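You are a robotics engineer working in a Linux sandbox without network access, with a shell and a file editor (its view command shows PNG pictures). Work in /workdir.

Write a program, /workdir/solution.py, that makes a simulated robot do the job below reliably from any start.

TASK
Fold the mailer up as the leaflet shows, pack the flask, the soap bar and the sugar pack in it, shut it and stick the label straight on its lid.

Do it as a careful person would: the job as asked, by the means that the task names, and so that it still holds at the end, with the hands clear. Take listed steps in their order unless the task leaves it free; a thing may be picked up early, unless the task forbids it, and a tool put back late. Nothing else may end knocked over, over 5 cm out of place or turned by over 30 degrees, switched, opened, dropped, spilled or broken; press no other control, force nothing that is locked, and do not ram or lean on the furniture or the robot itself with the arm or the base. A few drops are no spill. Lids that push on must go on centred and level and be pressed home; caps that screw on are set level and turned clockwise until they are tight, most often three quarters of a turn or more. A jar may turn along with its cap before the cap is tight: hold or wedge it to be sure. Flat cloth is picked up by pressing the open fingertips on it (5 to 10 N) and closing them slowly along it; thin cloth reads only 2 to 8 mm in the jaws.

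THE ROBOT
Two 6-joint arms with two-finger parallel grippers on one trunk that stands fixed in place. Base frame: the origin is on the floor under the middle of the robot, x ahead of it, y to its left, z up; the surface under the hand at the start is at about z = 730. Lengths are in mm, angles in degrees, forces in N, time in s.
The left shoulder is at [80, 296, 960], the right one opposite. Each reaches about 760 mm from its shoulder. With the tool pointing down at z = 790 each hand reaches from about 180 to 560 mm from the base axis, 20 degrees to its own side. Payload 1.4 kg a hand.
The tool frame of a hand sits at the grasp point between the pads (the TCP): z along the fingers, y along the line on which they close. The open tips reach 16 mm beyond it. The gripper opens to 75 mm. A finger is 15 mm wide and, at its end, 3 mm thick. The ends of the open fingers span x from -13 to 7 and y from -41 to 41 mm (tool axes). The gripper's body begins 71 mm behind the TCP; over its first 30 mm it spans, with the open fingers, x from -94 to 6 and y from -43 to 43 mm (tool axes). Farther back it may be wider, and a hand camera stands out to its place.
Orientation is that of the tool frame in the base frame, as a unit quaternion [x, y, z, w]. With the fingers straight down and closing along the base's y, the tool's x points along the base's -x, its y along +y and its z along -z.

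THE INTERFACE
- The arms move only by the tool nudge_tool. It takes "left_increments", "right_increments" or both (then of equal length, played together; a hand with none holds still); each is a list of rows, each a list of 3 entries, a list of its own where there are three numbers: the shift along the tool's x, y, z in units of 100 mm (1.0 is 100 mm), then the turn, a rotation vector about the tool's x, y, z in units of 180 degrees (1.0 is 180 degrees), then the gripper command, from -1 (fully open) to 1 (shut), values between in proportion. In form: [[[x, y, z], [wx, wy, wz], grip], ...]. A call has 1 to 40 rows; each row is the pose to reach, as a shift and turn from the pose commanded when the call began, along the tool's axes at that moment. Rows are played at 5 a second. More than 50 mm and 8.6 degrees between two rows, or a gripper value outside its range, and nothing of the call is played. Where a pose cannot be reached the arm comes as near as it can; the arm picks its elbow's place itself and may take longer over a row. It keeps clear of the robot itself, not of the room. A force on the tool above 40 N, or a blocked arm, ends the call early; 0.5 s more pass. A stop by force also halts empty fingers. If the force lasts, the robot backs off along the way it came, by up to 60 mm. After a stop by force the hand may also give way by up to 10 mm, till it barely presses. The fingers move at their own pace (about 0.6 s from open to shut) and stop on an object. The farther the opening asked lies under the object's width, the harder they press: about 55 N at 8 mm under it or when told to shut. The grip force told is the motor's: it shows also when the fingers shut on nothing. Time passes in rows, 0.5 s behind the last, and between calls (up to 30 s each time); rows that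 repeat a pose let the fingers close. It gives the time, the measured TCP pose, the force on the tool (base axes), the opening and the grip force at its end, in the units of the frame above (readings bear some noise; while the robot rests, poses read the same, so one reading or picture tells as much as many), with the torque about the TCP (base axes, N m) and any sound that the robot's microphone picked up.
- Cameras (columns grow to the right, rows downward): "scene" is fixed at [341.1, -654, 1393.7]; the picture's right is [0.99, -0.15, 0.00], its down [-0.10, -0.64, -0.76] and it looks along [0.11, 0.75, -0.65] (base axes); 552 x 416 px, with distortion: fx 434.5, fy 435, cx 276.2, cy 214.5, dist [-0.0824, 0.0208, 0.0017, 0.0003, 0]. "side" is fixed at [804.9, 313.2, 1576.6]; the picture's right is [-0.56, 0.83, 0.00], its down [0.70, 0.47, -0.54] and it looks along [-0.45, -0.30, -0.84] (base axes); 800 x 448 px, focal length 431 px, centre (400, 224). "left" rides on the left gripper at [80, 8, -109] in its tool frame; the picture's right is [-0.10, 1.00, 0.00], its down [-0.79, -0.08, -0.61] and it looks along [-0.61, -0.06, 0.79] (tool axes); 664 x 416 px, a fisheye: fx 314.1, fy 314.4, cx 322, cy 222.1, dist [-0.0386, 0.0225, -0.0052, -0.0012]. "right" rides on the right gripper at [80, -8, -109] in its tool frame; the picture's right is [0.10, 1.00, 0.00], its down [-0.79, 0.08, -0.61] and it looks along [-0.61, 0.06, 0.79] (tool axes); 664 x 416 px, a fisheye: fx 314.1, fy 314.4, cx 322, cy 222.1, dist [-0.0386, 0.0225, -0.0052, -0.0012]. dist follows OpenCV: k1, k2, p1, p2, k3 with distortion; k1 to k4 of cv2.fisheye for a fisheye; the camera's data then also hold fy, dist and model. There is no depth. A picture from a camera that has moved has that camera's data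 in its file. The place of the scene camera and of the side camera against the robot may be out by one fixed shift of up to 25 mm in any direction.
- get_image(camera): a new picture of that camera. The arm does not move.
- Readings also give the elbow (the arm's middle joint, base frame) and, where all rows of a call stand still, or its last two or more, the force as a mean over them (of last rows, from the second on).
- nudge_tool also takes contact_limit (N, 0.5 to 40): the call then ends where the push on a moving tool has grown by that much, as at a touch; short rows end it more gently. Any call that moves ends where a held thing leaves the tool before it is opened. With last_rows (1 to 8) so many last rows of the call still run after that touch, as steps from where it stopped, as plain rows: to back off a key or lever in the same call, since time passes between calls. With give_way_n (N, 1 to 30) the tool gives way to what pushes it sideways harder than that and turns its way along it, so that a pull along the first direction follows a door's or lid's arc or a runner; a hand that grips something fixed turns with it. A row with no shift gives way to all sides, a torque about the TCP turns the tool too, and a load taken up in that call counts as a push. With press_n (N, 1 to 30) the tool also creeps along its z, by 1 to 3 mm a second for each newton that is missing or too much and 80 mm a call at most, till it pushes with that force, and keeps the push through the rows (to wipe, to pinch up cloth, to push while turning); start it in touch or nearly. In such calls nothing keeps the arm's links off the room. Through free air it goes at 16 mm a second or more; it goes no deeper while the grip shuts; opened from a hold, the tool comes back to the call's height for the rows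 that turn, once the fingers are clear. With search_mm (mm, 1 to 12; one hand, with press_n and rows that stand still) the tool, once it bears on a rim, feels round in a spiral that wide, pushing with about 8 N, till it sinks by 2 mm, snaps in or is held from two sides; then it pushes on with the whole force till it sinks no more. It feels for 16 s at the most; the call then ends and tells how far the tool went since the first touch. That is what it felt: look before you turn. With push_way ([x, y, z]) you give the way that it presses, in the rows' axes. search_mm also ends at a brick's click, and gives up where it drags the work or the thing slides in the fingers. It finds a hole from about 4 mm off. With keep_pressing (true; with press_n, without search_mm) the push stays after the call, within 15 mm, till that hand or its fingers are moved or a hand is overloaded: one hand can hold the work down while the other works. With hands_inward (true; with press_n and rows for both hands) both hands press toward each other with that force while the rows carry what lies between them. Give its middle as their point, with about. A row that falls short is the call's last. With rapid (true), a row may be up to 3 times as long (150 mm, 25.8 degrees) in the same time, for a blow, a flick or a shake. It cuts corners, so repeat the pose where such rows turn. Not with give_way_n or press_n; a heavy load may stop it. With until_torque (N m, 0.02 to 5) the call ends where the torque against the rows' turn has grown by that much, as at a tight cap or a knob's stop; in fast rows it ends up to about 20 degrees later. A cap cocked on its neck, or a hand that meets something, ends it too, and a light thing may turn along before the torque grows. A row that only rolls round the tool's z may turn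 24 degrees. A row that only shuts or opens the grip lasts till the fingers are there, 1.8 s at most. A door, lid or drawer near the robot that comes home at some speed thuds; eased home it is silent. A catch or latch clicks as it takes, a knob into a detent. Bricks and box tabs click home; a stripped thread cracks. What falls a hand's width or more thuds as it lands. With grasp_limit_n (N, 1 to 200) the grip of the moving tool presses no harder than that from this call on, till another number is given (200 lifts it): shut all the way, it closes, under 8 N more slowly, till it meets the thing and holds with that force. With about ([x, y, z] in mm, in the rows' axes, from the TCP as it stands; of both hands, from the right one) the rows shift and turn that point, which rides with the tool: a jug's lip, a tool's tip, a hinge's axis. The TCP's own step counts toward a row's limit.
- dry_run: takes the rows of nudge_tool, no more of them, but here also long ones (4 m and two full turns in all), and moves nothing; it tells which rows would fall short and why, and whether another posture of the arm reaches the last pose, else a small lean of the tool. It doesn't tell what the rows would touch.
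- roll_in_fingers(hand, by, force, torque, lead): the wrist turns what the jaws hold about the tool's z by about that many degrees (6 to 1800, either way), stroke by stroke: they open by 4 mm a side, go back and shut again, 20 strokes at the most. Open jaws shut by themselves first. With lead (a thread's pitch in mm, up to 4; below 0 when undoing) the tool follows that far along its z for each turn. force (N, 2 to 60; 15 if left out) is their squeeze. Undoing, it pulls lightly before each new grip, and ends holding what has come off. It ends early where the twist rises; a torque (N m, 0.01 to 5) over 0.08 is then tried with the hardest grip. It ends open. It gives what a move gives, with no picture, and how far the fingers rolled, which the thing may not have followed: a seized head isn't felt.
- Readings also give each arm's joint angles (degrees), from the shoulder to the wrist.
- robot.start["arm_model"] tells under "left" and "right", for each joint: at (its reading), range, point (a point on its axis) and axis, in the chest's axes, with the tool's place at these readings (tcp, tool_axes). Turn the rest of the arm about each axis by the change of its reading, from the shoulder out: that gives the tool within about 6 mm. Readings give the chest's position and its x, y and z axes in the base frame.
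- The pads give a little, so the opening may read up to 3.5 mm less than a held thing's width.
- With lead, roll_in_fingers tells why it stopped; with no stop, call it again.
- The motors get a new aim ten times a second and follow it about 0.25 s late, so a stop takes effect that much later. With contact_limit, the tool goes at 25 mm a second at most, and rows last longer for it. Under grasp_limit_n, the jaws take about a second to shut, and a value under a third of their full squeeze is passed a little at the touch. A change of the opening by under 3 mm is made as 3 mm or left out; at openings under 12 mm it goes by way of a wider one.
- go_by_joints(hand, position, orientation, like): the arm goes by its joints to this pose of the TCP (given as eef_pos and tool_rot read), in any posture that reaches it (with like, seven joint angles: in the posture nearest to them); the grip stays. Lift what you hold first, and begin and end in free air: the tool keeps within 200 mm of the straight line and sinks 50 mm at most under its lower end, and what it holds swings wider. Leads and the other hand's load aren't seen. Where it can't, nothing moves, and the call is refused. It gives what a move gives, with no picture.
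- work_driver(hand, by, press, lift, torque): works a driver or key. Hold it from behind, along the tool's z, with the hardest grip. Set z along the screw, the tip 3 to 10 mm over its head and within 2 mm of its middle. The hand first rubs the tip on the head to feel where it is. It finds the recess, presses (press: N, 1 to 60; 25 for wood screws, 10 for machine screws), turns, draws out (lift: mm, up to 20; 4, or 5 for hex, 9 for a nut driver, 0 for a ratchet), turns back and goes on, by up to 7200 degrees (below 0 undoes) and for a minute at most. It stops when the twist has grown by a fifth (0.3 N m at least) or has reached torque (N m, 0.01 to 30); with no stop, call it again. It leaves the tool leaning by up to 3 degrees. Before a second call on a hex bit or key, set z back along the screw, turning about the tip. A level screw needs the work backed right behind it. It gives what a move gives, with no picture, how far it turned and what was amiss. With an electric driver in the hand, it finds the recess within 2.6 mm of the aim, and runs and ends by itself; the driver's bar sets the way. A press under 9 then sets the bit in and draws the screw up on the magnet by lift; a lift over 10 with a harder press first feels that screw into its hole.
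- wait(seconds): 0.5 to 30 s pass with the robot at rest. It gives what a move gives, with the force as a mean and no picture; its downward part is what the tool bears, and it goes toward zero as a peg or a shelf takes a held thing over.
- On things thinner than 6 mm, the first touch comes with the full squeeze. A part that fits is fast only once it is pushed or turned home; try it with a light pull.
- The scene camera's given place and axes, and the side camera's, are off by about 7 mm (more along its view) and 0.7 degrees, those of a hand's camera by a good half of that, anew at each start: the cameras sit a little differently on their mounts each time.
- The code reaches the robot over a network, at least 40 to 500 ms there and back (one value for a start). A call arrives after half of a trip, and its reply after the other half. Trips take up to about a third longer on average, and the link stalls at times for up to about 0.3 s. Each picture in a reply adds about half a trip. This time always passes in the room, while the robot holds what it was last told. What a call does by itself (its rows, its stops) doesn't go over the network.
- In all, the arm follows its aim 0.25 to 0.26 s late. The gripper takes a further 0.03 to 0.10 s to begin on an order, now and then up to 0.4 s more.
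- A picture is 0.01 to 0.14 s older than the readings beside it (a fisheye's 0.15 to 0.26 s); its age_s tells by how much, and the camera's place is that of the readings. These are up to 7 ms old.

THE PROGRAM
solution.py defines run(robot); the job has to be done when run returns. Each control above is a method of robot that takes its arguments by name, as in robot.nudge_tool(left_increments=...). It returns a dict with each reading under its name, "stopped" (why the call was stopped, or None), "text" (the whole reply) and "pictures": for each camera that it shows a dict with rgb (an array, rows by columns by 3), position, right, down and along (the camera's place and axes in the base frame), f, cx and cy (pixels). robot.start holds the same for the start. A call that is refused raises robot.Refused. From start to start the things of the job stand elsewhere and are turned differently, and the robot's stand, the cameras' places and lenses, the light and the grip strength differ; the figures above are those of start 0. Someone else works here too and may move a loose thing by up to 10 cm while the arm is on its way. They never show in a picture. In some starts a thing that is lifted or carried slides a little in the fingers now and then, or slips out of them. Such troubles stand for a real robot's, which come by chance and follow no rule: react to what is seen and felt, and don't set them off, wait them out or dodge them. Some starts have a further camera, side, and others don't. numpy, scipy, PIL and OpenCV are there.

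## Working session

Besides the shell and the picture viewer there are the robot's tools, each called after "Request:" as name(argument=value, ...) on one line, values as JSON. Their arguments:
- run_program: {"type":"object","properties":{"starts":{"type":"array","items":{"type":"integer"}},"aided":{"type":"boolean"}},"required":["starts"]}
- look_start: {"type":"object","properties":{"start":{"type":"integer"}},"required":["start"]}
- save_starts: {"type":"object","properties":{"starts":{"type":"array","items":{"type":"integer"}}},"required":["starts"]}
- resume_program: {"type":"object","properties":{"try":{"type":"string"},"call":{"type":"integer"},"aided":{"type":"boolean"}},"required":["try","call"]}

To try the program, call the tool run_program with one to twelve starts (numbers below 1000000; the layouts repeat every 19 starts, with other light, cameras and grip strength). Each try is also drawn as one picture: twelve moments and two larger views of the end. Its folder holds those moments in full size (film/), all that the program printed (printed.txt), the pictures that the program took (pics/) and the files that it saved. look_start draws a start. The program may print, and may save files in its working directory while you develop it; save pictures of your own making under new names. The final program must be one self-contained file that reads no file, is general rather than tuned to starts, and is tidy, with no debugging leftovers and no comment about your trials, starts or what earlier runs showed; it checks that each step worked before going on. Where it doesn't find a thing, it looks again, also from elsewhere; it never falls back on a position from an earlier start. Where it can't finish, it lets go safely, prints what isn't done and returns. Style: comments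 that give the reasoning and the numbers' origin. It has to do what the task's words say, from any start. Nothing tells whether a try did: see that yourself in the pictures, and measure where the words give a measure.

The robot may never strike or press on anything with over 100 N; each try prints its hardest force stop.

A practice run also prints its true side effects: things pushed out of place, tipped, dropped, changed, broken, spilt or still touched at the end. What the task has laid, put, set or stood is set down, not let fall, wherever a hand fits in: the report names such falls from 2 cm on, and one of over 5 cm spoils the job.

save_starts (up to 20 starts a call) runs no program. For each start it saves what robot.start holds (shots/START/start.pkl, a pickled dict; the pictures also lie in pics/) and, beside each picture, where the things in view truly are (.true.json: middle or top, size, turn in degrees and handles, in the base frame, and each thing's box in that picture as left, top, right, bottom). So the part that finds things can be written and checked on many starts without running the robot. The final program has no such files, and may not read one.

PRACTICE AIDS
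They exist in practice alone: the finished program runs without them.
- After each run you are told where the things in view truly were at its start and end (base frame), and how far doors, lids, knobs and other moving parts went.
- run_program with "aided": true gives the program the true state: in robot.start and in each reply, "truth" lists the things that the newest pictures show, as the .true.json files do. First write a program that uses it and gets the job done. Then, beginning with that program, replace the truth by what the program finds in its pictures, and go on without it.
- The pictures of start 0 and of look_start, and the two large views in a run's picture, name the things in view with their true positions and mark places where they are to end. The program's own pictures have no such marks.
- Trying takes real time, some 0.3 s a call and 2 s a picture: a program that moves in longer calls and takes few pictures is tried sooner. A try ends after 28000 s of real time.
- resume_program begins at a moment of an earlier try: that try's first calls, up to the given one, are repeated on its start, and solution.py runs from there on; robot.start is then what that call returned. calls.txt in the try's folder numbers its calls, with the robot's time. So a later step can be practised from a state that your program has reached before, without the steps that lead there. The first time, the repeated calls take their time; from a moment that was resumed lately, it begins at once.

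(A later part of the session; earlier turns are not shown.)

```bash
cd /workdir && sed -n '/^class Block/,$p' src/shape.py | head -30; grep -n "BOUNDS =" -A3 src/*.py; sed -n '/^def match/,$p' src/find.py
```

```text
class Block:
    """Something that stands on the table: a pose, and its lowest and highest corner in that frame."""

    def __init__(self, T, bounds):
        self.T, (self.low, self.high) = T, np.array(bounds, float)

    def skin(self):
        (x0, y0, z0), (x1, y1, z1) = self.low, self.high
        return slab((z0, x0, x1, y0, y1), (z1, x0, x1, y0, y1), 15)

    def distance(self, points):
        points = apply(inv(self.T), points)
        beyond = np.maximum(points - self.high, self.low - points)
        return np.linalg.norm(np.maximum(beyond, 0), axis=-1) + np.minimum(beyond.max(-1), 0)


def make_grids(step=9):
    grids = {}
    for k, (name, panel) in enumerate(PANELS.items()):
        low, high = panel.outline.min(0), panel.outline.max(0)
        grid = np.mgrid[low[0] + 2:high[0]:step, low[1] + 2:high[1]:step].reshape(2, -1).T
        grid = np.vstack([grid[inside(panel.outline, grid)], EDGE_AT[EDGE_PANEL == k]])
        grids[name] = np.c_[grid, np.full(len(grid), CARD / 2)]
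    return grids


GRIDS = make_grids()


def card_points(M, angles, names=PANELS):
src/find.py:42:BOUNDS = {'flask': ((-46.5, -22, -20), (46.5, 22, 0)), 'soap bar': ((-37, -23, -20), (37, 23, 0)),
src/find.py-43-          'sugar pack': ((-35, -24, -20), (35, 24, 0)), 'label': ((-60, -23, -75), (60, 118, 0))}
src/find.py-44-ITEMS = ('soap bar', 'sugar pack', 'flask')
src/find.py-45-LEAFLET_FOOT = (((-240, 240, -30, 0), WOOD, 0), ((-210, 210, 0, 30), PAPER, 0))
def match(picture, looks, T, reach, step, turns, ground=WOOD):
    """Lay a thing's looks over the picture, in the plane of pose T: up to `reach` from T and at these turns.
    Returns the best correlation and the pose that gives it."""
    eye = apply(inv(T), picture.T[:3, 3])
    slope = eye / max(eye[2] + looks[0][2], np.hypot(*eye[:2]) / 1.5)
    drawing, corner = paint(looks, np.zeros(2), step, ground)
    half = int((reach + np.linalg.norm(corner[:2] + step * np.array(drawing.shape[:2])) + looks[0][2] * np.hypot(*slope[:2])) / step)
    span = np.arange(-half, half + 1) * step
    grid = plane(T, span, span)
    colours, seen = picture.sample(grid, cv2.blur(picture.colour, (3, 3)))
    colours[~seen | (picture.sample(grid, picture.covered)[0] > 0)] = ground
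    view, best = tones(cv2.GaussianBlur(colours, None, 1.5 / step), ground), (0, T)
    for turn in turns:
        drawing, corner = paint(looks, (slope @ rot('z', turn))[:2], step, ground)
        template = tones(cv2.GaussianBlur(drawing, None, 1.5 / step), ground)
        turned = cv2.warpAffine(view, cv2.getRotationMatrix2D((half, half), -turn, 1), view.shape[:2], borderMode=cv2.BORDER_REPLICATE)
        contrast = cv2.matchTemplate(turned, template, cv2.TM_CCOEFF) / np.sum((template - template.mean((0, 1))) ** 2)
        scores = cv2.matchTemplate(turned, template, cv2.TM_CCOEFF_NORMED) * np.clip(contrast / 0.6, 0, 1)
        xs, ys = span[:scores.shape[0]] - corner[0], span[:scores.shape[1]] - corner[1]
        i, j = np.unravel_index(np.argmax(scores - (np.hypot(xs[:, None], ys) > reach)), scores.shape)
        if scores[i, j] > best[0]:
            best = scores[i, j], T @ pose(R=rot('z', turn)) @ pose([xs[i], ys[j], 0])
    return best


def find(picture, looks, T, reach, ground=WOOD):
    """As match, at all turns, from coarse to fine."""
    every = np.arange(0.0, 360, 10)
    for stage in ((reach, 4, every), (25, 3, every), (8, 1.5, np.arange(-9, 9.1, 1.5)), (3, 1, np.arange(-2, 2.1, 0.5))):
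        score, T = match(picture, looks, T, *stage, ground)
    return score, T


def square_up(picture, T):
    """Refine the label's pose by its four edges: there the blue falls off, whatever it lies on."""
    x, y, nx, ny = np.array([(x, 23 * s, 0, s) for x in range(-36, 37, 6) for s in (1, -1)]
                            + [(42.5 * s, y, s, 0) for y in range(-18, 19, 6) for s in (1, -1)]).T[..., None]
    offsets = np.arange(-4, 6, 0.25)
    for _ in range(2):
        lines = np.stack(np.broadcast_arrays(x + nx * offsets, y + ny * offsets, 0), -1)
        blue = picture.sample(apply(T, lines), picture.colour)[0][..., 2]
        found = offsets[gaussian_filter1d(blue, 3, axis=1, order=1).argmin(1)]
        effects = np.c_[nx, ny, np.radians(x * ny - y * nx), np.ones(len(x))]       # of shift, turn and size
        fit = least_squares(lambda v: effects @ v - found, np.zeros(4), loss='soft_l1', f_scale=0.3).x
        T = T @ pose([*fit[:2], 0], rot('z', fit[2]))
    return T


def find_anywhere(pictures, name, middles):
    """Search each picture widely round these places, and take the find on which the pictures agree best:
    whatever else looks alike does not lie at the thing's height, and so seems to move between them."""
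    finds = [match(picture, LOOKS[name], pose([*middle, TABLE - BOUNDS[name][0][2]]), 290, 5, np.arange(0.0, 360, 12))
             for picture in pictures for middle in middles]
    places = [T for _, T in sorted(finds, key=lambda found: -found[0])[:6]]
    seen = [sorted((match(picture, LOOKS[name], T, 15, 2, np.arange(-9, 9.1, 3)) for picture in pictures), key=lambda found: -found[0])
            for T in places]
    return max(seen, key=lambda views: views[0][0] + (views[1][0] + views[2][0]) / 2)[0]
```

```bash
cd /workdir && python3 - <<'E'
import sys; sys.path.insert(0,'/workdir/tools')
from ed import *
sub('shape',"beyond = np.maximum(points - self.high, self.low - points)","beyond = np.maximum(points - self.high, [*self.low[:2], -np.inf] - points)     # there is no room underneath")
put('job',"        M, costs = self.tracker.M, {}\n","    # ------------------------------------------------------------ from stage",'''        def site(step):
            return pose(M[:3, 3] + [10 * step[0], 10 * step[1], 0], rot('z', yaw(M) + 3 * step[2]))

        def cost(step, limit):
            area = self.work_area([site(step)])
            items = sum(np.clip(1 - self.things[name].distance(area).min() / 35, 0, 0.3) for name in ITEMS if name in self.things)
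            rehearsal = Rehearsal(self, limit)
            rehearsal.want = 0.4 * items + 0.1 * any(step) + 0.012 * np.linalg.norm(step) + (site(step)[1, 3] / 250) ** 4
            with contextlib.suppress(Outdone):
                getattr(rehearsal, stage)(site(step), *args)
            return rehearsal.want

        def seeds(turn):
            return [tuple(np.rint([(x - M[0, 3]) / 10, (y - M[1, 3]) / 10, wrap(turn - yaw(M)) / 3]).astype(int))
                    for x in (360, 330, 300) for y in (0, M[1, 3], 90, -90)]

        # The arms work best square to the mailer, with its middle about 360 mm ahead. On a crowded table the search begins anew.
        M, found = self.tracker.M, []
        for starts in (seeds(-90) + [(0, 0, 0)], seeds(-90), seeds(-62), seeds(-118)):
            found.append(descend(cost, starts))
            if min(found)[0] < 2:
                break
        return site(min(found)[1])

''')
sub('job',"class Job(Packer):",'''def descend(cost, starts):
    """Go downhill on a grid from the best of the starts; returns the cost and the point that is reached.
    cost(point, limit) need not count beyond the limit."""
    best, least, tried = None, np.inf, set()

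    def improves(point):
        nonlocal best, least
        value = least if point in tried else cost(point, least)
        tried.add(point)
        if value >= least:
            return False
        best, least = point, value
        return True

    for start in starts:
        improves(start)
    ways = sorted(np.array(list(np.ndindex(3, 3, 3))) - 1, key=np.linalg.norm)
    for size in (4, 2, 1):
        # Steps along one axis come first; slanting ones only where much is still amiss.
        while any(improves(tuple(best + size * way)) for way in ways if np.abs(way).sum() == 1 or least > 0.7):
            pass
    return least, best


class Job(Packer):''')
sub('pack',"""                    (self.pinning_pose(grip, 56), 56)]
            return self.rate(nearer(L), keys, cards=[card] * 5,""","""                    (self.pinning_pose(grip, 22), 22), (self.pinning_pose(grip, 56), 56)]
            return self.rate(nearer(L), keys, cards=[card] * 6,""")
E
python3 tools/build.py all && tools/mocks.sh 6 8 9 18 15 13 && N=4 tools/mocksum.sh 6 8 9 18 13 15; grep -h "\] label" /tmp/mock/{6,8,9,13,15,18}.txt | cut -d' ' -f2- | uniq | paste -sd'|'
```

```text
== 6 mock ok, calls 745, 53 s slides 0
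[354] site 384 -88 -93 c1.2
== 8 mock ok, calls 846, 117 s slides 0
[428] site 406 70 -91 c9.7
[451] left back ear 51 86 -0.9
[460] BAD right ['let_go:1395', 'raise_back:1531'] {'plat': -29}
== 9 mock ok, calls 813, 76 s slides 0
[384] site 393 82 -91 c1.3
== 18 mock ok, calls 797, 74 s slides 0
[389] site 379 88 -95 c1.2
[486] site 369 48 -98 c3.2
[505] right side 30 -5 -0.2
== 13 mock ok, calls 757, 61 s slides 0
[363] site 373 -7 -87 c1.2
== 15 mock ok, calls 775, 64 s slides 0
[391] site 375 72 -87 c1.2
[452] BAD left ['press_tabs:1610', 'seat:1618'] {'plat': -31}
label 0 36 -42 -0.1|label 0 50 0 0.9|label 0 42 0 0.7|label 0 36 -42 -0.1|label 180 30 -44 0.1|label 0 35 0 1
```

```bash
cd /workdir && python3 tools/build.py lab && tools/mocks.sh $(seq 0 18) && for n in $(seq 0 18); do echo -n "$n: "; grep -E "\] label|FAIL|BAD|Error" /tmp/mock/$n.txt | cut -d' ' -f2- | cut -c1-50 | paste -sd'|'; done | paste -sd' '
```

```text
0: label 0 50 0 1 1: label 0 50 0 1 2: FAIL no hand can get at the label 3: FAIL no hand can get at the label 4: label 0 50 0 1 5: label 0 35 -20 0.9 6: label 0 35 -20 -0.2 7: label 0 35 -20 0.6 8: FAIL no hand can get at the label 9: FAIL no hand can get at the label 10: FAIL no hand can get at the label 11: label 0 35 -20 0.4 12: label 0 35 0 1 13: FAIL no hand can get at the label 14: FAIL no hand can get at the label 15: FAIL no hand can get at the label 16: label 0 35 -20 0.6 17: FAIL no hand can get at the label 18: label 0 35 0 0.7
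```

```bash
cd /workdir && sed -i "s/^    b = whole(d, 1)/    if int(d.start['left_eef_pos'][0] * 10) % 3: Packer.LABEL_GRIPS.sort(key=lambda g: -g[0])\n    b = whole(d, 1)/" exp/lab.py && python3 tools/build.py lab && tools/mocks.sh 0 1 4 5 7 11 12 16 && for n in 0 1 4 5 7 11 12 16; do echo -n "$n: "; grep -E "\] label|FAIL|BAD|Error" /tmp/mock/$n.txt | cut -d' ' -f2- | cut -c1-50 | paste -sd'|'; done | paste -sd' '
```

```text
0: label 0 50 0 1 1: label 0 50 0 1 4: label 0 50 0 1 5: label 0 35 -20 0.9 7: label 0 35 -20 0.6 11: label 0 35 -20 0.4 12: label 0 35 0 1 16: label 0 35 -20 0.6
```

Request:
run_program(starts=[0,1,4,5,7,11,12,16], aided=true)

```text
start 0: the program ran to its end; ended at 255 s after 115 calls; force stops 0; side effects: none; picture: runs/085_start0/film.png
truly, at the start (base frame, mm): mailer middle [371.0, 35.0, 731.0], turned -127.0 degrees; flask middle [413.0, 320.0, 740.0], turned -149.0 degrees; mailer inside top [374.0, 33.0, 733.0], turned -127.0 degrees; soap bar middle [638.0, 232.0, 740.0], turned -177.0 degrees; sugar pack middle [545.0, 276.0, 740.0], turned 113.0 degrees; label middle [491.0, -295.0, 805.0], turned -98.0 degrees; mailer right outer wall middle [290.0, -72.0, 731.0], turned to -0.0 degrees (shut 90.0, open 0.0); mailer right wall top middle [268.0, -100.0, 731.0], turned to 0.0 degrees (shut 90.0, open 0.0); mailer right front ear middle [224.0, -12.0, 731.0], turned to -0.0 degrees (shut 90.0, open 0.0); mailer right inner wall middle [248.0, -128.0, 731.0], turned to 0.0 degrees (shut 90.0, open 0.0); mailer left front ear middle [376.0, 190.0, 731.0], turned to -0.0 degrees (shut 90.0, open 0.0); mailer right back ear middle [366.0, -119.0, 731.0], turned to 0.0 degrees (shut 90.0, open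 0.0); mailer front wall middle [299.0, 90.0, 731.0], turned to 0.0 degrees (shut 90.0, open 0.0); mailer left outer wall middle [453.0, 143.0, 731.0], turned to -0.0 degrees (shut 90.0, open 0.0); mailer left wall top middle [474.0, 171.0, 731.0], turned to 0.0 degrees (shut 90.0, open 0.0); mailer back wall middle [443.0, -20.0, 731.0], turned to -0.0 degrees (shut 90.0, open 0.0)
truly, at the end (base frame, mm): mailer middle [362.0, 14.0, 731.0], turned -126.0 degrees; flask middle [413.0, 320.0, 740.0], turned -149.0 degrees; mailer inside top [365.0, 11.0, 733.0], turned -126.0 degrees; soap bar middle [638.0, 232.0, 740.0], turned -177.0 degrees; sugar pack middle [545.0, 276.0, 740.0], turned 113.0 degrees; label middle [355.0, 7.0, 733.0], turned -124.0 degrees; label feeder middle [550.0, -303.0, 767.0], turned -98.0 degrees; mailer left front ear middle [364.0, 168.0, 732.0], turned to 0.0 degrees (shut 90.0, open 0.0); mailer right lid wing middle [440.0, -186.0, 732.0], turned to 0.2 degrees (shut 90.0, open 0.0); mailer right inner wall middle [242.0, -152.0, 732.0], turned to 0.0 degrees (shut 90.0, open 0.0); mailer right back ear middle [360.0, -141.0, 732.0], turned to 0.3 degrees (shut 90.0, open 0.0); mailer right wall top middle [262.0, -124.0, 732.0], turned to 0.1 degrees (shut 90.0, open 0.0); mailer left inner wall middle [482.0, 179.0, 732.0], turned to -0.0 degrees (shut 90.0, open 0.0); mailer left wall top middle [462.0, 151.0, 732.0], turned to 0.0 degrees (shut 90.0, open 0.0); mailer right outer wall middle [283.0, -96.0, 732.0], turned to 0.0 degrees (shut 90.0, open 0.0); mailer left outer wall middle [441.0, 123.0, 732.0], turned to 0.0 degrees (shut 90.0, open 0.0)
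truly, parts that move: mailer right outer wall turns from 90 (shut) to 0 (open) degrees: -0 at the start, -0 to 0.3 on the way, 0 at the end; mailer right wall top turns from 90 (shut) to 0 (open) degrees: 0 at the start, 0 to 0.1 on the way, 0.1 at the end; mailer right front ear turns from 90 (shut) to 0 (open) degrees: -0 at the start, -0 to 0.2 on the way, 0.2 at the end; mailer right inner wall turns from 90 (shut) to 0 (open) degrees: 0 at the start, 0 to 0 on the way, 0 at the end; mailer left front ear turns from 90 (shut) to 0 (open) degrees: -0 at the start, -0 to -0 on the way, 0 at the end; mailer right back ear turns from 90 (shut) to 0 (open) degrees: 0 at the start, 0 to 0.4 on the way, 0.3 at the end; mailer front wall turns from 90 (shut) to 0 (open) degrees: 0 at the start, 0 to 0 on the way, 0 at the end; mailer left outer wall turns from 90 (shut) to 0 (open) degrees: -0 at the start, -0 to 0.1 on the way, 0 at the end

start 1: the program ran to its end; ended at 260 s after 116 calls; force stops 0; side effects: none; picture: runs/085_start1/film.png
truly, at the start (base frame, mm): mailer middle [359.0, 7.0, 731.0], turned -103.0 degrees; flask middle [289.0, 307.0, 740.0], turned -63.0 degrees; mailer inside top [363.0, 6.0, 733.0], turned -103.0 degrees; soap bar middle [563.0, 183.0, 740.0], turned 19.0 degrees; sugar pack middle [430.0, 386.0, 740.0], turned -178.0 degrees; label middle [481.0, -375.0, 805.0], turned -118.0 degrees; mailer right front ear middle [243.0, -96.0, 731.0], turned to -0.0 degrees (shut 90.0, open 0.0); mailer front wall middle [271.0, 27.0, 731.0], turned to 0.0 degrees (shut 90.0, open 0.0); mailer right outer wall middle [328.0, -125.0, 731.0], turned to -0.0 degrees (shut 90.0, open 0.0); mailer right wall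 top middle [320.0, -159.0, 731.0], turned to 0.0 degrees (shut 90.0, open 0.0); mailer left front ear middle [301.0, 150.0, 731.0], turned to -0.0 degrees (shut 90.0, open 0.0); mailer left inner wall middle [406.0, 205.0, 731.0], turned to 0.0 degrees (shut 90.0, open 0.0); mailer left wall top middle [398.0, 172.0, 731.0], turned to 0.0 degrees (shut 90.0, open 0.0); mailer right inner wall middle [312.0, -192.0, 731.0], turned to 0.0 degrees (shut 90.0, open 0.0); mailer left outer wall middle [390.0, 138.0, 731.0], turned to -0.0 degrees (shut 90.0, open 0.0); mailer right back ear middle [417.0, -137.0, 731.0], turned to 0.0 degrees (shut 90.0, open 0.0)
truly, at the end (base frame, mm): mailer middle [359.0, 19.0, 731.0], turned -102.0 degrees; flask middle [289.0, 307.0, 740.0], turned -63.0 degrees; mailer inside top [363.0, 18.0, 733.0], turned -102.0 degrees; soap bar middle [563.0, 183.0, 740.0], turned 19.0 degrees; sugar pack middle [430.0, 386.0, 740.0], turned -178.0 degrees; label middle [360.0, 9.0, 733.0], turned -102.0 degrees; mailer left inner wall middle [400.0, 218.0, 732.0], turned to 0.0 degrees (shut 90.0, open 0.0); label feeder middle [534.0, -403.0, 767.0], turned -118.0 degrees; mailer right inner wall middle [318.0, -181.0, 732.0], turned to -0.0 degrees (shut 90.0, open 0.0); mailer left wall top middle [393.0, 185.0, 732.0], turned to 0.0 degrees (shut 90.0, open 0.0); mailer left front ear middle [297.0, 160.0, 732.0], turned to 0.0 degrees (shut 90.0, open 0.0); mailer right wall top middle [324.0, -148.0, 732.0], turned to -0.0 degrees (shut 90.0, open 0.0); mailer left outer wall middle [386.0, 151.0, 732.0], turned to 0.0 degrees (shut 90.0, open 0.0); mailer right outer wall middle [332.0, -114.0, 732.0], turned to 0.0 degrees (shut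 90.0, open 0.0); mailer right back ear middle [421.0, -123.0, 732.0], turned to 0.2 degrees (shut 90.0, open 0.0); mailer right front ear middle [246.0, -87.0, 732.0], turned to 0.1 degrees (shut 90.0, open 0.0)
truly, parts that move: mailer right front ear turns from 90 (shut) to 0 (open) degrees: -0 at the start, -0 to 0.2 on the way, 0.1 at the end; mailer front wall turns from 90 (shut) to 0 (open) degrees: 0 at the start, 0 to 0 on the way, 0 at the end; mailer right outer wall turns from 90 (shut) to 0 (open) degrees: -0 at the start, -0 to 0.2 on the way, 0 at the end; mailer right wall top turns from 90 (shut) to 0 (open) degrees: 0 at the start, 0 to 0 on the way, -0 at the end; mailer left front ear turns from 90 (shut) to 0 (open) degrees: -0 at the start, -0 to -0 on the way, 0 at the end; mailer left inner wall turns from 90 (shut) to 0 (open) degrees: 0 at the start, 0 to 0 on the way, 0 at the end; mailer left wall top turns from 90 (shut) to 0 (open) degrees: 0 at the start, 0 to 0 on the way, 0 at the end; mailer right inner wall turns from 90 (shut) to 0 (open) degrees: 0 at the start, 0 to 0 on the way, -0 at the end

start 4: the program ran to its end; ended at 244 s after 113 calls; force stops 0; side effects: none; picture: runs/085_start4/film.png
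truly, at the start (base frame, mm): mailer middle [370.0, -72.0, 731.0], turned -112.0 degrees; flask middle [427.0, 319.0, 740.0], turned -148.0 degrees; mailer inside top [373.0, -74.0, 733.0], turned -112.0 degrees; soap bar middle [370.0, 218.0, 740.0], turned -178.0 degrees; sugar pack middle [587.0, 138.0, 740.0], turned 60.0 degrees; label middle [586.0, -353.0, 805.0], turned -101.0 degrees; mailer left inner wall middle [445.0, 118.0, 731.0], turned to 0.0 degrees (shut 90.0, open 0.0); mailer left wall top middle [432.0, 86.0, 731.0], turned to 0.0 degrees (shut 90.0, open 0.0); mailer left front ear middle [333.0, 78.0, 731.0], turned to -0.0 degrees (shut 90.0, open 0.0); mailer left outer wall middle [420.0, 53.0, 731.0], turned to -0.0 degrees (shut 90.0, open 0.0); mailer left back ear middle [499.0, 12.0, 731.0], turned to 0.0 degrees (shut 90.0, open 0.0); mailer right inner wall middle [294.0, -262.0, 731.0], turned to 0.0 degrees (shut 90.0, open 0.0); mailer front wall middle [286.0, -39.0, 731.0], turned to 0.0 degrees (shut 90.0, open 0.0); mailer right wall top middle [307.0, -230.0, 731.0], turned to 0.0 degrees (shut 90.0, open 0.0); mailer right outer wall middle [320.0, -198.0, 731.0], turned to -0.0 degrees (shut 90.0, open 0.0); mailer right back ear middle [406.0, -222.0, 731.0], turned to 0.0 degrees (shut 90.0, open 0.0)
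truly, at the end (base frame, mm): mailer middle [395.0, -19.0, 731.0], turned -114.0 degrees; flask middle [427.0, 319.0, 740.0], turned -148.0 degrees; mailer inside top [399.0, -21.0, 733.0], turned -114.0 degrees; soap bar middle [370.0, 218.0, 740.0], turned -178.0 degrees; sugar pack middle [587.0, 138.0, 740.0], turned 60.0 degrees; label middle [386.0, -28.0, 733.0], turned -116.0 degrees; mailer right inner wall middle [311.0, -205.0, 732.0], turned to -0.0 degrees (shut 90.0, open 0.0); mailer right wall top middle [325.0, -174.0, 732.0], turned to -0.0 degrees (shut 90.0, open 0.0); mailer right back ear middle [424.0, -171.0, 732.0], turned to 0.0 degrees (shut 90.0, open 0.0); mailer right outer wall middle [339.0, -142.0, 732.0], turned to 0.0 degrees (shut 90.0, open 0.0); mailer left front ear middle [366.0, 133.0, 732.0], turned to 0.1 degrees (shut 90.0, open 0.0); mailer right lid wing middle [512.0, -199.0, 732.0], turned to 0.0 degrees (shut 90.0, open 0.0); mailer left inner wall middle [480.0, 167.0, 732.0], turned to -0.0 degrees (shut 90.0, open 0.0); mailer right front ear middle [262.0, -97.0, 732.0], turned to 0.0 degrees (shut 90.0, open 0.0); mailer left wall top middle [465.0, 136.0, 732.0], turned to -0.0 degrees (shut 90.0, open 0.0); label feeder middle [645.0, -365.0, 767.0], turned -101.0 degrees
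truly, parts that move: mailer left inner wall turns from 90 (shut) to 0 (open) degrees: 0 at the start, 0 to 0 on the way, -0 at the end; mailer left wall top turns from 90 (shut) to 0 (open) degrees: 0 at the start, 0 to 0 on the way, -0 at the end; mailer left front ear turns from 90 (shut) to 0 (open) degrees: -0 at the start, -0 to 0.1 on the way, 0.1 at the end; mailer left outer wall turns from 90 (shut) to 0 (open) degrees: -0 at the start, -0 to -0 on the way, 0 at the end; mailer left back ear turns from 90 (shut) to 0 (open) degrees: 0 at the start, 0 to 0.1 on the way, 0.1 at the end; mailer right inner wall turns from 90 (shut) to 0 (open) degrees: 0 at the start, 0 to 0 on the way, -0 at the end; mailer front wall turns from 90 (shut) to 0 (open) degrees: 0 at the start, 0 to 0 on the way, 0 at the end; mailer right wall top turns from 90 (shut) to 0 (open) degrees: 0 at the start, 0 to 0 on the way, -0 at the end

start 5: the program ran to its end; ended at 235 s after 113 calls; force stops 0; side effects: none; picture: runs/085_start5/film.png
truly, at the start (base frame, mm): mailer middle [300.0, -69.0, 731.0], turned -109.0 degrees; flask middle [366.0, 363.0, 740.0], turned 14.0 degrees; mailer inside top [304.0, -70.0, 733.0], turned -109.0 degrees; soap bar middle [527.0, 206.0, 740.0], turned -82.0 degrees; sugar pack middle [340.0, 210.0, 740.0], turned 99.0 degrees; label middle [388.0, -403.0, 805.0], turned -102.0 degrees; mailer left inner wall middle [367.0, 124.0, 731.0], turned to 0.0 degrees (shut 90.0, open 0.0); mailer back wall middle [385.0, -99.0, 731.0], turned to -0.0 degrees (shut 90.0, open 0.0); mailer right outer wall middle [256.0, -196.0, 731.0], turned to -0.0 degrees (shut 90.0, open 0.0); mailer left wall top middle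 [356.0, 92.0, 731.0], turned to 0.0 degrees (shut 90.0, open 0.0); mailer right back ear middle [343.0, -217.0, 731.0], turned to 0.0 degrees (shut 90.0, open 0.0); mailer front wall middle [215.0, -39.0, 731.0], turned to 0.0 degrees (shut 90.0, open 0.0); mailer left outer wall middle [344.0, 59.0, 731.0], turned to -0.0 degrees (shut 90.0, open 0.0); mailer right wall top middle [244.0, -229.0, 731.0], turned to 0.0 degrees (shut 90.0, open 0.0); mailer left front ear middle [257.0, 80.0, 731.0], turned to -0.0 degrees (shut 90.0, open 0.0); mailer right front ear middle [174.0, -159.0, 731.0], turned to -0.0 degrees (shut 90.0, open 0.0)
truly, at the end (base frame, mm): mailer middle [311.0, -30.0, 731.0], turned -111.0 degrees; flask middle [366.0, 363.0, 740.0], turned 14.0 degrees; mailer inside top [314.0, -32.0, 733.0], turned -111.0 degrees; soap bar middle [527.0, 206.0, 740.0], turned -82.0 degrees; sugar pack middle [344.0, 243.0, 740.0], turned 99.0 degrees; label middle [306.0, -45.0, 733.0], turned -111.0 degrees; label feeder middle [447.0, -415.0, 767.0], turned -102.0 degrees; mailer right inner wall middle [237.0, -221.0, 732.0], turned to -0.0 degrees (shut 90.0, open 0.0); mailer right wall top middle [249.0, -189.0, 732.0], turned to -0.0 degrees (shut 90.0, open 0.0); mailer right back ear middle [348.0, -180.0, 732.0], turned to 0.0 degrees (shut 90.0, open 0.0); mailer right lid wing middle [437.0, -203.0, 732.0], turned to 0.0 degrees (shut 90.0, open 0.0); mailer right outer wall middle [262.0, -156.0, 732.0], turned to 0.0 degrees (shut 90.0, open 0.0); mailer left inner wall middle [385.0, 160.0, 732.0], turned to 0.0 degrees (shut 90.0, open 0.0); mailer left wall top middle [372.0, 128.0, 732.0], turned to 0.0 degrees (shut 90.0, open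 0.0); mailer left front ear middle [273.0, 120.0, 732.0], turned to 0.1 degrees (shut 90.0, open 0.0); mailer right front ear middle [182.0, -116.0, 732.0], turned to 0.0 degrees (shut 90.0, open 0.0)
truly, parts that move: mailer left inner wall turns from 90 (shut) to 0 (open) degrees: 0 at the start, 0 to 0 on the way, 0 at the end; mailer back wall turns from 90 (shut) to 0 (open) degrees: -0 at the start, -0 to -0 on the way, 0 at the end; mailer right outer wall turns from 90 (shut) to 0 (open) degrees: -0 at the start, -0 to -0 on the way, 0 at the end; mailer left wall top turns from 90 (shut) to 0 (open) degrees: 0 at the start, 0 to 0 on the way, 0 at the end; mailer right back ear turns from 90 (shut) to 0 (open) degrees: 0 at the start, 0 to 0 on the way, 0 at the end; mailer front wall turns from 90 (shut) to 0 (open) degrees: 0 at the start, 0 to 0 on the way, 0 at the end; mailer left outer wall turns from 90 (shut) to 0 (open) degrees: -0 at the start, -0 to -0 on the way, 0 at the end; mailer right wall top turns from 90 (shut) to 0 (open) degrees: 0 at the start, 0 to 0 on the way, -0 at the end

start 7: the program ran to its end; ended at 249 s after 113 calls; force stops 0; side effects: none; picture: runs/085_start7/film.png
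truly, at the start (base frame, mm): mailer middle [311.0, -53.0, 731.0], turned -98.0 degrees; flask middle [297.0, 385.0, 740.0], turned 133.0 degrees; mailer inside top [315.0, -53.0, 733.0], turned -98.0 degrees; soap bar middle [556.0, 238.0, 740.0], turned 155.0 degrees; sugar pack middle [401.0, 263.0, 740.0], turned 10.0 degrees; label middle [304.0, -356.0, 805.0], turned -110.0 degrees; mailer back wall middle [401.0, -66.0, 731.0], turned to -0.0 degrees (shut 90.0, open 0.0); mailer front wall middle [222.0, -40.0, 731.0], turned to 0.0 degrees (shut 90.0, open 0.0); mailer right outer wall middle [292.0, -187.0, 731.0], turned to -0.0 degrees (shut 90.0, open 0.0); mailer right back ear middle [382.0, -190.0, 731.0], turned to 0.0 degrees (shut 90.0, open 0.0); mailer right front ear middle [205.0, -165.0, 731.0], turned to -0.0 degrees (shut 90.0, open 0.0); mailer left outer wall middle [330.0, 81.0, 731.0], turned to -0.0 degrees (shut 90.0, open 0.0); mailer right wall top middle [287.0, -221.0, 731.0], turned to 0.0 degrees (shut 90.0, open 0.0); mailer left back ear middle [417.0, 59.0, 731.0], turned to 0.0 degrees (shut 90.0, open 0.0); mailer lid middle [489.0, -78.0, 731.0], turned to -0.0 degrees (shut 90.0, open 0.0); mailer left front ear middle [241.0, 85.0, 731.0], turned to -0.0 degrees (shut 90.0, open 0.0)
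truly, at the end (base frame, mm): mailer middle [316.0, -14.0, 731.0], turned -99.0 degrees; flask middle [297.0, 385.0, 740.0], turned 133.0 degrees; mailer inside top [320.0, -15.0, 733.0], turned -99.0 degrees; soap bar middle [556.0, 238.0, 740.0], turned 155.0 degrees; sugar pack middle [401.0, 263.0, 740.0], turned 10.0 degrees; label middle [316.0, -27.0, 733.0], turned -99.0 degrees; label feeder middle [360.0, -377.0, 767.0], turned -110.0 degrees; mailer right inner wall middle [285.0, -216.0, 732.0], turned to 0.0 degrees (shut 90.0, open 0.0); mailer right wall top middle [290.0, -182.0, 732.0], turned to 0.0 degrees (shut 90.0, open 0.0); mailer left inner wall middle [347.0, 187.0, 732.0], turned to 0.0 degrees (shut 90.0, open 0.0); mailer left wall top middle [342.0, 153.0, 732.0], turned to 0.0 degrees (shut 90.0, open 0.0); mailer right outer wall middle [295.0, -148.0, 732.0], turned to 0.0 degrees (shut 90.0, open 0.0); mailer right back ear middle [385.0, -153.0, 732.0], turned to 0.1 degrees (shut 90.0, open 0.0); mailer left front ear middle [247.0, 124.0, 732.0], turned to 0.0 degrees (shut 90.0, open 0.0); mailer left outer wall middle [337.0, 119.0, 732.0], turned to 0.0 degrees (shut 90.0, open 0.0); mailer right front ear middle [209.0, -125.0, 732.0], turned to 0.1 degrees (shut 90.0, open 0.0)
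truly, parts that move: mailer back wall turns from 90 (shut) to 0 (open) degrees: -0 at the start, -0 to -0 on the way, 0 at the end; mailer front wall turns from 90 (shut) to 0 (open) degrees: 0 at the start, 0 to 0 on the way, 0 at the end; mailer right outer wall turns from 90 (shut) to 0 (open) degrees: -0 at the start, -0 to 0.1 on the way, 0 at the end; mailer right back ear turns from 90 (shut) to 0 (open) degrees: 0 at the start, 0 to 0.1 on the way, 0.1 at the end; mailer right front ear turns from 90 (shut) to 0 (open) degrees: -0 at the start, -0 to 0.1 on the way, 0.1 at the end; mailer left outer wall turns from 90 (shut) to 0 (open) degrees: -0 at the start, -0 to -0 on the way, 0 at the end; mailer right wall top turns from 90 (shut) to 0 (open) degrees: 0 at the start, 0 to 0 on the way, 0 at the end; mailer left back ear turns from 90 (shut) to 0 (open) degrees: 0 at the start, 0 to 0 on the way, 0 at the end

start 11: the program ran to its end; ended at 265 s after 113 calls; force stops 0; side effects: none; picture: runs/085_start11/film.png
truly, at the start (base frame, mm): mailer middle [330.0, -24.0, 732.0], turned -73.0 degrees; flask middle [256.0, 361.0, 740.0], turned -165.0 degrees; mailer inside top [334.0, -23.0, 733.0], turned -73.0 degrees; soap bar middle [439.0, 330.0, 740.0], turned -91.0 degrees; sugar pack middle [508.0, 229.0, 740.0], turned 16.0 degrees; label middle [283.0, -303.0, 805.0], turned -111.0 degrees; mailer front wall middle [244.0, -50.0, 732.0], turned to 0.0 degrees (shut 90.0, open 0.0); mailer right front ear middle [282.0, -171.0, 732.0], turned to 0.0 degrees (shut 90.0, open 0.0); mailer left inner wall middle [271.0, 171.0, 732.0], turned to 0.0 degrees (shut 90.0, open 0.0); mailer left wall top middle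 [281.0, 138.0, 732.0], turned to 0.0 degrees (shut 90.0, open 0.0); mailer left front ear middle [208.0, 71.0, 732.0], turned to 0.0 degrees (shut 90.0, open 0.0); mailer right outer wall middle [369.0, -153.0, 732.0], turned to 0.0 degrees (shut 90.0, open 0.0); mailer left outer wall middle [291.0, 105.0, 732.0], turned to 0.0 degrees (shut 90.0, open 0.0); mailer back wall middle [417.0, 2.0, 732.0], turned to -0.0 degrees (shut 90.0, open 0.0); mailer left back ear middle [379.0, 122.0, 732.0], turned to 0.0 degrees (shut 90.0, open 0.0); mailer right wall top middle [380.0, -187.0, 732.0], turned to -0.0 degrees (shut 90.0, open 0.0)
truly, at the end (base frame, mm): mailer middle [326.0, -1.0, 732.0], turned -77.0 degrees; flask middle [256.0, 361.0, 740.0], turned -165.0 degrees; mailer inside top [330.0, 0.0, 733.0], turned -77.0 degrees; soap bar middle [439.0, 330.0, 740.0], turned -91.0 degrees; sugar pack middle [508.0, 231.0, 740.0], turned 13.0 degrees; label middle [333.0, -16.0, 733.0], turned -78.0 degrees; label feeder middle [339.0, -325.0, 767.0], turned -111.0 degrees; mailer left inner wall middle [280.0, 198.0, 732.0], turned to 0.0 degrees (shut 90.0, open 0.0); mailer right inner wall middle [372.0, -200.0, 732.0], turned to -0.0 degrees (shut 90.0, open 0.0); mailer left wall top middle [287.0, 164.0, 732.0], turned to -0.0 degrees (shut 90.0, open 0.0); mailer right wall top middle [365.0, -166.0, 732.0], turned to -0.0 degrees (shut 90.0, open 0.0); mailer right front ear middle [268.0, -144.0, 732.0], turned to 0.0 degrees (shut 90.0, open 0.0); mailer left back ear middle [384.0, 142.0, 732.0], turned to 0.1 degrees (shut 90.0, open 0.0); mailer left outer wall middle [295.0, 130.0, 732.0], turned to 0.0 degrees (shut 90.0, open 0.0); mailer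 right outer wall middle [357.0, -133.0, 732.0], turned to 0.0 degrees (shut 90.0, open 0.0); mailer left lid wing middle [475.0, 152.0, 732.0], turned to 0.1 degrees (shut 90.0, open 0.0)
truly, parts that move: mailer front wall turns from 90 (shut) to 0 (open) degrees: 0 at the start, 0 to 0.1 on the way, 0 at the end; mailer right front ear turns from 90 (shut) to 0 (open) degrees: 0 at the start, 0 to 0 on the way, 0 at the end; mailer left inner wall turns from 90 (shut) to 0 (open) degrees: 0 at the start, 0 to 0 on the way, 0 at the end; mailer left wall top turns from 90 (shut) to 0 (open) degrees: 0 at the start, 0 to 0 on the way, -0 at the end; mailer left front ear turns from 90 (shut) to 0 (open) degrees: 0 at the start, 0 to 0.1 on the way, 0.1 at the end; mailer right outer wall turns from 90 (shut) to 0 (open) degrees: 0 at the start, 0 to 0 on the way, 0 at the end; mailer left outer wall turns from 90 (shut) to 0 (open) degrees: 0 at the start, 0 to 0.1 on the way, 0 at the end; mailer back wall turns from 90 (shut) to 0 (open) degrees: -0 at the start, -0 to -0 on the way, -0 at the end

start 12: the program ran to its end; ended at 296 s after 114 calls; force stops 0; side effects: none; picture: runs/085_start12/film.png
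truly, at the start (base frame, mm): mailer middle [333.0, 29.0, 731.0], turned -96.0 degrees; flask middle [311.0, 352.0, 740.0], turned 73.0 degrees; mailer inside top [337.0, 28.0, 733.0], turned -96.0 degrees; soap bar middle [614.0, 364.0, 740.0], turned 105.0 degrees; sugar pack middle [465.0, 290.0, 740.0], turned -25.0 degrees; label middle [519.0, -341.0, 805.0], turned -88.0 degrees; mailer left inner wall middle [355.0, 231.0, 731.0], turned to 0.0 degrees (shut 90.0, open 0.0); mailer right front ear middle [231.0, -87.0, 731.0], turned to -0.0 degrees (shut 90.0, open 0.0); mailer right outer wall middle [318.0, -106.0, 731.0], turned to -0.0 degrees (shut 90.0, open 0.0); mailer front wall middle [243.0, 38.0, 731.0], turned to 0.0 degrees (shut 90.0, open 0.0); mailer left wall top middle [351.0, 197.0, 731.0], turned to 0.0 degrees (shut 90.0, open 0.0); mailer right wall top middle [315.0, -140.0, 731.0], turned to 0.0 degrees (shut 90.0, open 0.0); mailer right inner wall middle [311.0, -174.0, 731.0], turned to 0.0 degrees (shut 90.0, open 0.0); mailer left outer wall middle [347.0, 163.0, 731.0], turned to -0.0 degrees (shut 90.0, open 0.0); mailer right back ear middle [408.0, -106.0, 731.0], turned to 0.0 degrees (shut 90.0, open 0.0); mailer back wall middle [423.0, 19.0, 731.0], turned to -0.0 degrees (shut 90.0, open 0.0)
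truly, at the end (base frame, mm): mailer middle [329.0, -10.0, 731.0], turned -96.0 degrees; flask middle [311.0, 352.0, 740.0], turned 73.0 degrees; mailer inside top [333.0, -10.0, 733.0], turned -96.0 degrees; soap bar middle [614.0, 364.0, 740.0], turned 105.0 degrees; sugar pack middle [465.0, 290.0, 740.0], turned -25.0 degrees; label middle [331.0, -18.0, 733.0], turned -97.0 degrees; mailer right inner wall middle [306.0, -213.0, 732.0], turned to -0.0 degrees (shut 90.0, open 0.0); mailer left inner wall middle [353.0, 193.0, 732.0], turned to 0.0 degrees (shut 90.0, open 0.0); mailer right wall top middle [310.0, -179.0, 732.0], turned to -0.0 degrees (shut 90.0, open 0.0); mailer left wall top middle [349.0, 159.0, 732.0], turned to 0.0 degrees (shut 90.0, open 0.0); mailer right outer wall middle [314.0, -144.0, 732.0], turned to 0.0 degrees (shut 90.0, open 0.0); label feeder middle [578.0, -338.0, 767.0], turned -88.0 degrees; mailer right back ear middle [404.0, -145.0, 732.0], turned to 0.1 degrees (shut 90.0, open 0.0); mailer left front ear middle [255.0, 126.0, 732.0], turned to 0.0 degrees (shut 90.0, open 0.0); mailer left outer wall middle [345.0, 124.0, 732.0], turned to 0.0 degrees (shut 90.0, open 0.0); mailer right front ear middle [227.0, -125.0, 732.0], turned to 0.1 degrees (shut 90.0, open 0.0)
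truly, parts that move: mailer left inner wall turns from 90 (shut) to 0 (open) degrees: 0 at the start, 0 to 0 on the way, 0 at the end; mailer right front ear turns from 90 (shut) to 0 (open) degrees: -0 at the start, -0 to 0.1 on the way, 0.1 at the end; mailer right outer wall turns from 90 (shut) to 0 (open) degrees: -0 at the start, -0 to 0.1 on the way, 0 at the end; mailer front wall turns from 90 (shut) to 0 (open) degrees: 0 at the start, 0 to 0 on the way, 0 at the end; mailer left wall top turns from 90 (shut) to 0 (open) degrees: 0 at the start, 0 to 0 on the way, 0 at the end; mailer right wall top turns from 90 (shut) to 0 (open) degrees: 0 at the start, 0 to 0 on the way, -0 at the end; mailer right inner wall turns from 90 (shut) to 0 (open) degrees: 0 at the start, 0 to 0 on the way, -0 at the end; mailer left outer wall turns from 90 (shut) to 0 (open) degrees: -0 at the start, -0 to -0 on the way, 0 at the end

start 16: the program ran to its end; ended at 244 s after 113 calls; force stops 0; side effects: none; picture: runs/085_start16/film.png
truly, at the start (base frame, mm): mailer middle [297.0, -54.0, 731.0], turned -94.0 degrees; flask middle [224.0, 393.0, 740.0], turned -83.0 degrees; mailer inside top [301.0, -55.0, 733.0], turned -94.0 degrees; soap bar middle [386.0, 279.0, 740.0], turned -96.0 degrees; sugar pack middle [275.0, 270.0, 740.0], turned 72.0 degrees; label middle [326.0, -383.0, 805.0], turned -118.0 degrees; mailer front wall middle [207.0, -49.0, 731.0], turned to 0.0 degrees (shut 90.0, open 0.0); mailer left inner wall middle [310.0, 149.0, 731.0], turned to 0.0 degrees (shut 90.0, open 0.0); mailer back wall middle [387.0, -60.0, 731.0], turned to -0.0 degrees (shut 90.0, open 0.0); mailer left outer wall middle [305.0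, 80.0, 731.0], turned to -0.0 degrees (shut 90.0, open 0.0); mailer left front ear middle [216.0, 77.0, 731.0], turned to -0.0 degrees (shut 90.0, open 0.0); mailer left wall top middle [308.0, 115.0, 731.0], turned to 0.0 degrees (shut 90.0, open 0.0); mailer right outer wall middle [288.0, -189.0, 731.0], turned to -0.0 degrees (shut 90.0, open 0.0); mailer right front ear middle [200.0, -175.0, 731.0], turned to -0.0 degrees (shut 90.0, open 0.0); mailer left back ear middle [394.0, 66.0, 731.0], turned to 0.0 degrees (shut 90.0, open 0.0); mailer right back ear middle [378.0, -186.0, 731.0], turned to 0.0 degrees (shut 90.0, open 0.0)
truly, at the end (base frame, mm): mailer middle [310.0, -11.0, 731.0], turned -97.0 degrees; flask middle [224.0, 393.0, 740.0], turned -83.0 degrees; mailer inside top [314.0, -11.0, 733.0], turned -97.0 degrees; soap bar middle [386.0, 279.0, 740.0], turned -96.0 degrees; sugar pack middle [275.0, 270.0, 740.0], turned 72.0 degrees; label middle [309.0, -30.0, 734.0], turned -97.0 degrees; label feeder middle [379.0, -411.0, 767.0], turned -118.0 degrees; mailer right inner wall middle [287.0, -214.0, 732.0], turned to 0.0 degrees (shut 90.0, open 0.0); mailer left inner wall middle [334.0, 192.0, 732.0], turned to 0.0 degrees (shut 90.0, open 0.0); mailer right wall top middle [291.0, -180.0, 732.0], turned to 0.0 degrees (shut 90.0, open 0.0); mailer left wall top middle [330.0, 158.0, 732.0], turned to -0.0 degrees (shut 90.0, open 0.0); mailer right outer wall middle [295.0, -145.0, 732.0], turned to 0.0 degrees (shut 90.0, open 0.0); mailer right back ear middle [384.0, -146.0, 732.0], turned to 0.1 degrees (shut 90.0, open 0.0); mailer left outer wall middle [326.0, 123.0, 732.0], turned to 0.0 degrees (shut 90.0, open 0.0);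 mailer left front ear middle [237.0, 125.0, 732.0], turned to 0.5 degrees (shut 90.0, open 0.0); mailer right front ear middle [207.0, -126.0, 732.0], turned to 0.0 degrees (shut 90.0, open 0.0)
truly, parts that move: mailer front wall turns from 90 (shut) to 0 (open) degrees: 0 at the start, 0 to 0 on the way, 0 at the end; mailer left inner wall turns from 90 (shut) to 0 (open) degrees: 0 at the start, 0 to 0 on the way, 0 at the end; mailer back wall turns from 90 (shut) to 0 (open) degrees: -0 at the start, -0 to -0 on the way, 0 at the end; mailer left outer wall turns from 90 (shut) to 0 (open) degrees: -0 at the start, -0 to 0.5 on the way, 0 at the end; mailer left front ear turns from 90 (shut) to 0 (open) degrees: -0 at the start, -0 to 0.5 on the way, 0.5 at the end; mailer left wall top turns from 90 (shut) to 0 (open) degrees: 0 at the start, 0 to 0 on the way, -0 at the end; mailer right outer wall turns from 90 (shut) to 0 (open) degrees: -0 at the start, -0 to 0.1 on the way, 0 at the end; mailer right front ear turns from 90 (shut) to 0 (open) degrees: -0 at the start, -0 to -0 on the way, 0 at the end
```

```bash
cd /workdir && export OMP_NUM_THREADS=1 && for s in 0 1 4 5 7 11 12 16; do echo -n "$s: "; grep -E "\] label|FAIL|LABEL|ODD|find labe" runs/085_start$s/log.txt | cut -d' ' -f2- | sed 's/  */ /g; s/\. / /g' | cut -c1-50 | paste -sd'|'; done; sed -i "s/'DONE 18'/'DONE 1 '/" /tmp/lab.py; python3 /tmp/lab.py 85:16 | cut -c1-80 | sed -n 7,22p; python3 - <<'E'
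import sys; sys.path.insert(0,'/workdir/tools')
from lib import *
ims=[]
for s in (0,4,16):
    P=[(n,p) for n,b,p,ex,T in looks(f'85:{s}','x') if n>70]
    for n,p in (P[0],P[1],P[-1]):
        im=np.ascontiguousarray(p.rgb[::-1,::-1]); cv2.putText(im,f'{s}:{n}',(5,25),0,0.8,(255,255,0),2); ims.append(small(im,0.55))
save(sheet(ims,3))
E
```

```text
0: find labe 0.75 [-0 -1 -6.]|find labe 0.77 [-1 -2 -4.]|label 0 50 0 1|find labe 0.90 [1 1 1.]|LABEL [10 -2 2.] 2 0|find labe 0.84 [ -0 -2 -180.]|find labe 0.90 [ -0 -2 180.]|FAIL the label lies 178 degrees askew|LABEL [10 -2 2.] 2 0
1: find labe 0.81 [-3 1 4.]|find labe 0.80 [-4 0 6.]|label 0 50 0 1|find labe 0.93 [-2 3 -0.]|LABEL [10 3 2.] 0 0|find labe 0.82 [ 1 -0 1.]|find labe 0.84 [ 2 -2 -180.]|FAIL the label lies -180 degrees askew|LABEL [10 3 2.] 0 0
4: find labe 0.82 [-1 1 2.]|find labe 0.82 [ 0 -2 2.]|label 0 50 0 1|find labe 0.90 [-1 1 0.]|LABEL [13 -5 2.] -2 0|find labe 0.91 [-1 -1 -0.]|find labe 0.92 [-2 1 2.]|LABEL [12 -5 2.] -2 0
5: find labe 0.72 [-3 -3 1.]|find labe 0.71 [-3 -4 1.]|label 0 35 -20 0.9|find labe 0.93 [-0 1 -0.]|LABEL [15 1 1.] 0 0|find labe 0.93 [-1 -1 -0.]|find labe 0.92 [0 0 1.]|LABEL [16 1 2.] 0 0
7: find labe 0.75 [-5 1 -2.]|find labe 0.75 [-5 0 -2.]|label 0 35 -20 0.9|find labe 0.92 [-2 2 -1.]|LABEL [13 2 2.] 0 0|find labe 0.93 [-1 2 -1.]|find labe 0.95 [-2 2 0.]|LABEL [13 2 2.] 0 0
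11: find labe 0.78 [-1 -1 -1.]|find labe 0.78 [-2 -1 -1.]|label 0 35 -20 0.0|find labe 0.94 [-0 1 0.]|LABEL [15 3 1.] -1 0|find labe 0.94 [ 0 0 -0.]|find labe 0.97 [-0 0 0.]|LABEL [16 3 1.] -1 0
12: find labe 0.81 [-3 1 -0.]|find labe 0.81 [-2 -0 -1.]|label 0 35 0 1|find labe 0.91 [-0 1 -0.]|LABEL [8 3 1.] 0 0|find labe 0.83 [ -1 -0 180.]|find labe 0.94 [ 1 -4 0.]|LABEL [8 3 2.] -1 0
16: find labe 0.76 [ 2 2 -1.]|find labe 0.78 [ 3 1 -1.]|label 0 35 -20 0.4|find labe 0.89 [-1 2 1.]|LABEL [19 1 2.] -1 0|find labe 0.92 [-0 1 1.]|find labe 0.94 [0 1 1.]|LABEL [19 1 3.] 0 0
64 r [320.  40.  76.] 20.1 label [326.  52.  76.] -24 0 [85.0, 46.0, 0.0] True
65 r [321.  41.  77.] 0.3 label [327.  53.  75.] -24 28 [85.0, 46.0, 0.0] True
66 r [313.  22. 112.] 0.3 label [321.  31. 102.] -24 45 [85.0, 46.0, 0.0] True
67 r [324.  38. 174.] 0.3 label [329.  48. 163.] -24 45 [85.0, 46.0, 0.0] True
68 r [ 9. -8. 75.] 0.3 label [12.  3. 65.] 1 47 [85.0, 46.0, 0.0] True
70 r [10. -6. 58.] 0.3 label [12.  3. 49.] 1 47 [85.0, 46.0, 0.0] True
71 r [10. -5. 43.] 0.3 label [11.  4. 33.] 1 47 [85.0, 46.0, 0.0] True
72 r [15. -8. 24.] 0.3 label [17.  3. 18.] 1 34 [85.0, 46.0, 0.0] True
73 r [ 16. -13.   8.] 0.3 label [19.  1. 10.] 0 0 [85.0, 46.0, 0.0] True
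74 r [17. -3. 14.] 21.4 label [19.  1.  9.] 0 0 [85.0, 46.0, 0.0] True
75 r [17. -7.  7.] 21.4 label [20.  1. 10.] -1 0 [85.0, 46.0, 0.0] True
76 r [16. -7.  5.] 21.4 label [20.  1. 10.] -1 0 [85.0, 46.0, 0.0] True
77 r [ 14. -23.   8.] 55.8 label [19.  1.  4.] -1 0 [85.0, 46.0, 0.0] True
78 r [ 15. -23.  10.] 56.1 label [19.  1.  4.] -1 0 [85.0, 46.0, 0.0] True
79 r [ 19. -32.  39.] 55.8 label [19.  1.  4.] -1 0 [85.0, 46.0, 0.0] True
80 r [18. 15. 55.] 74.8 label [19.  1.  4.] -1 0 [85.0, 46.0, 0.0] True
```

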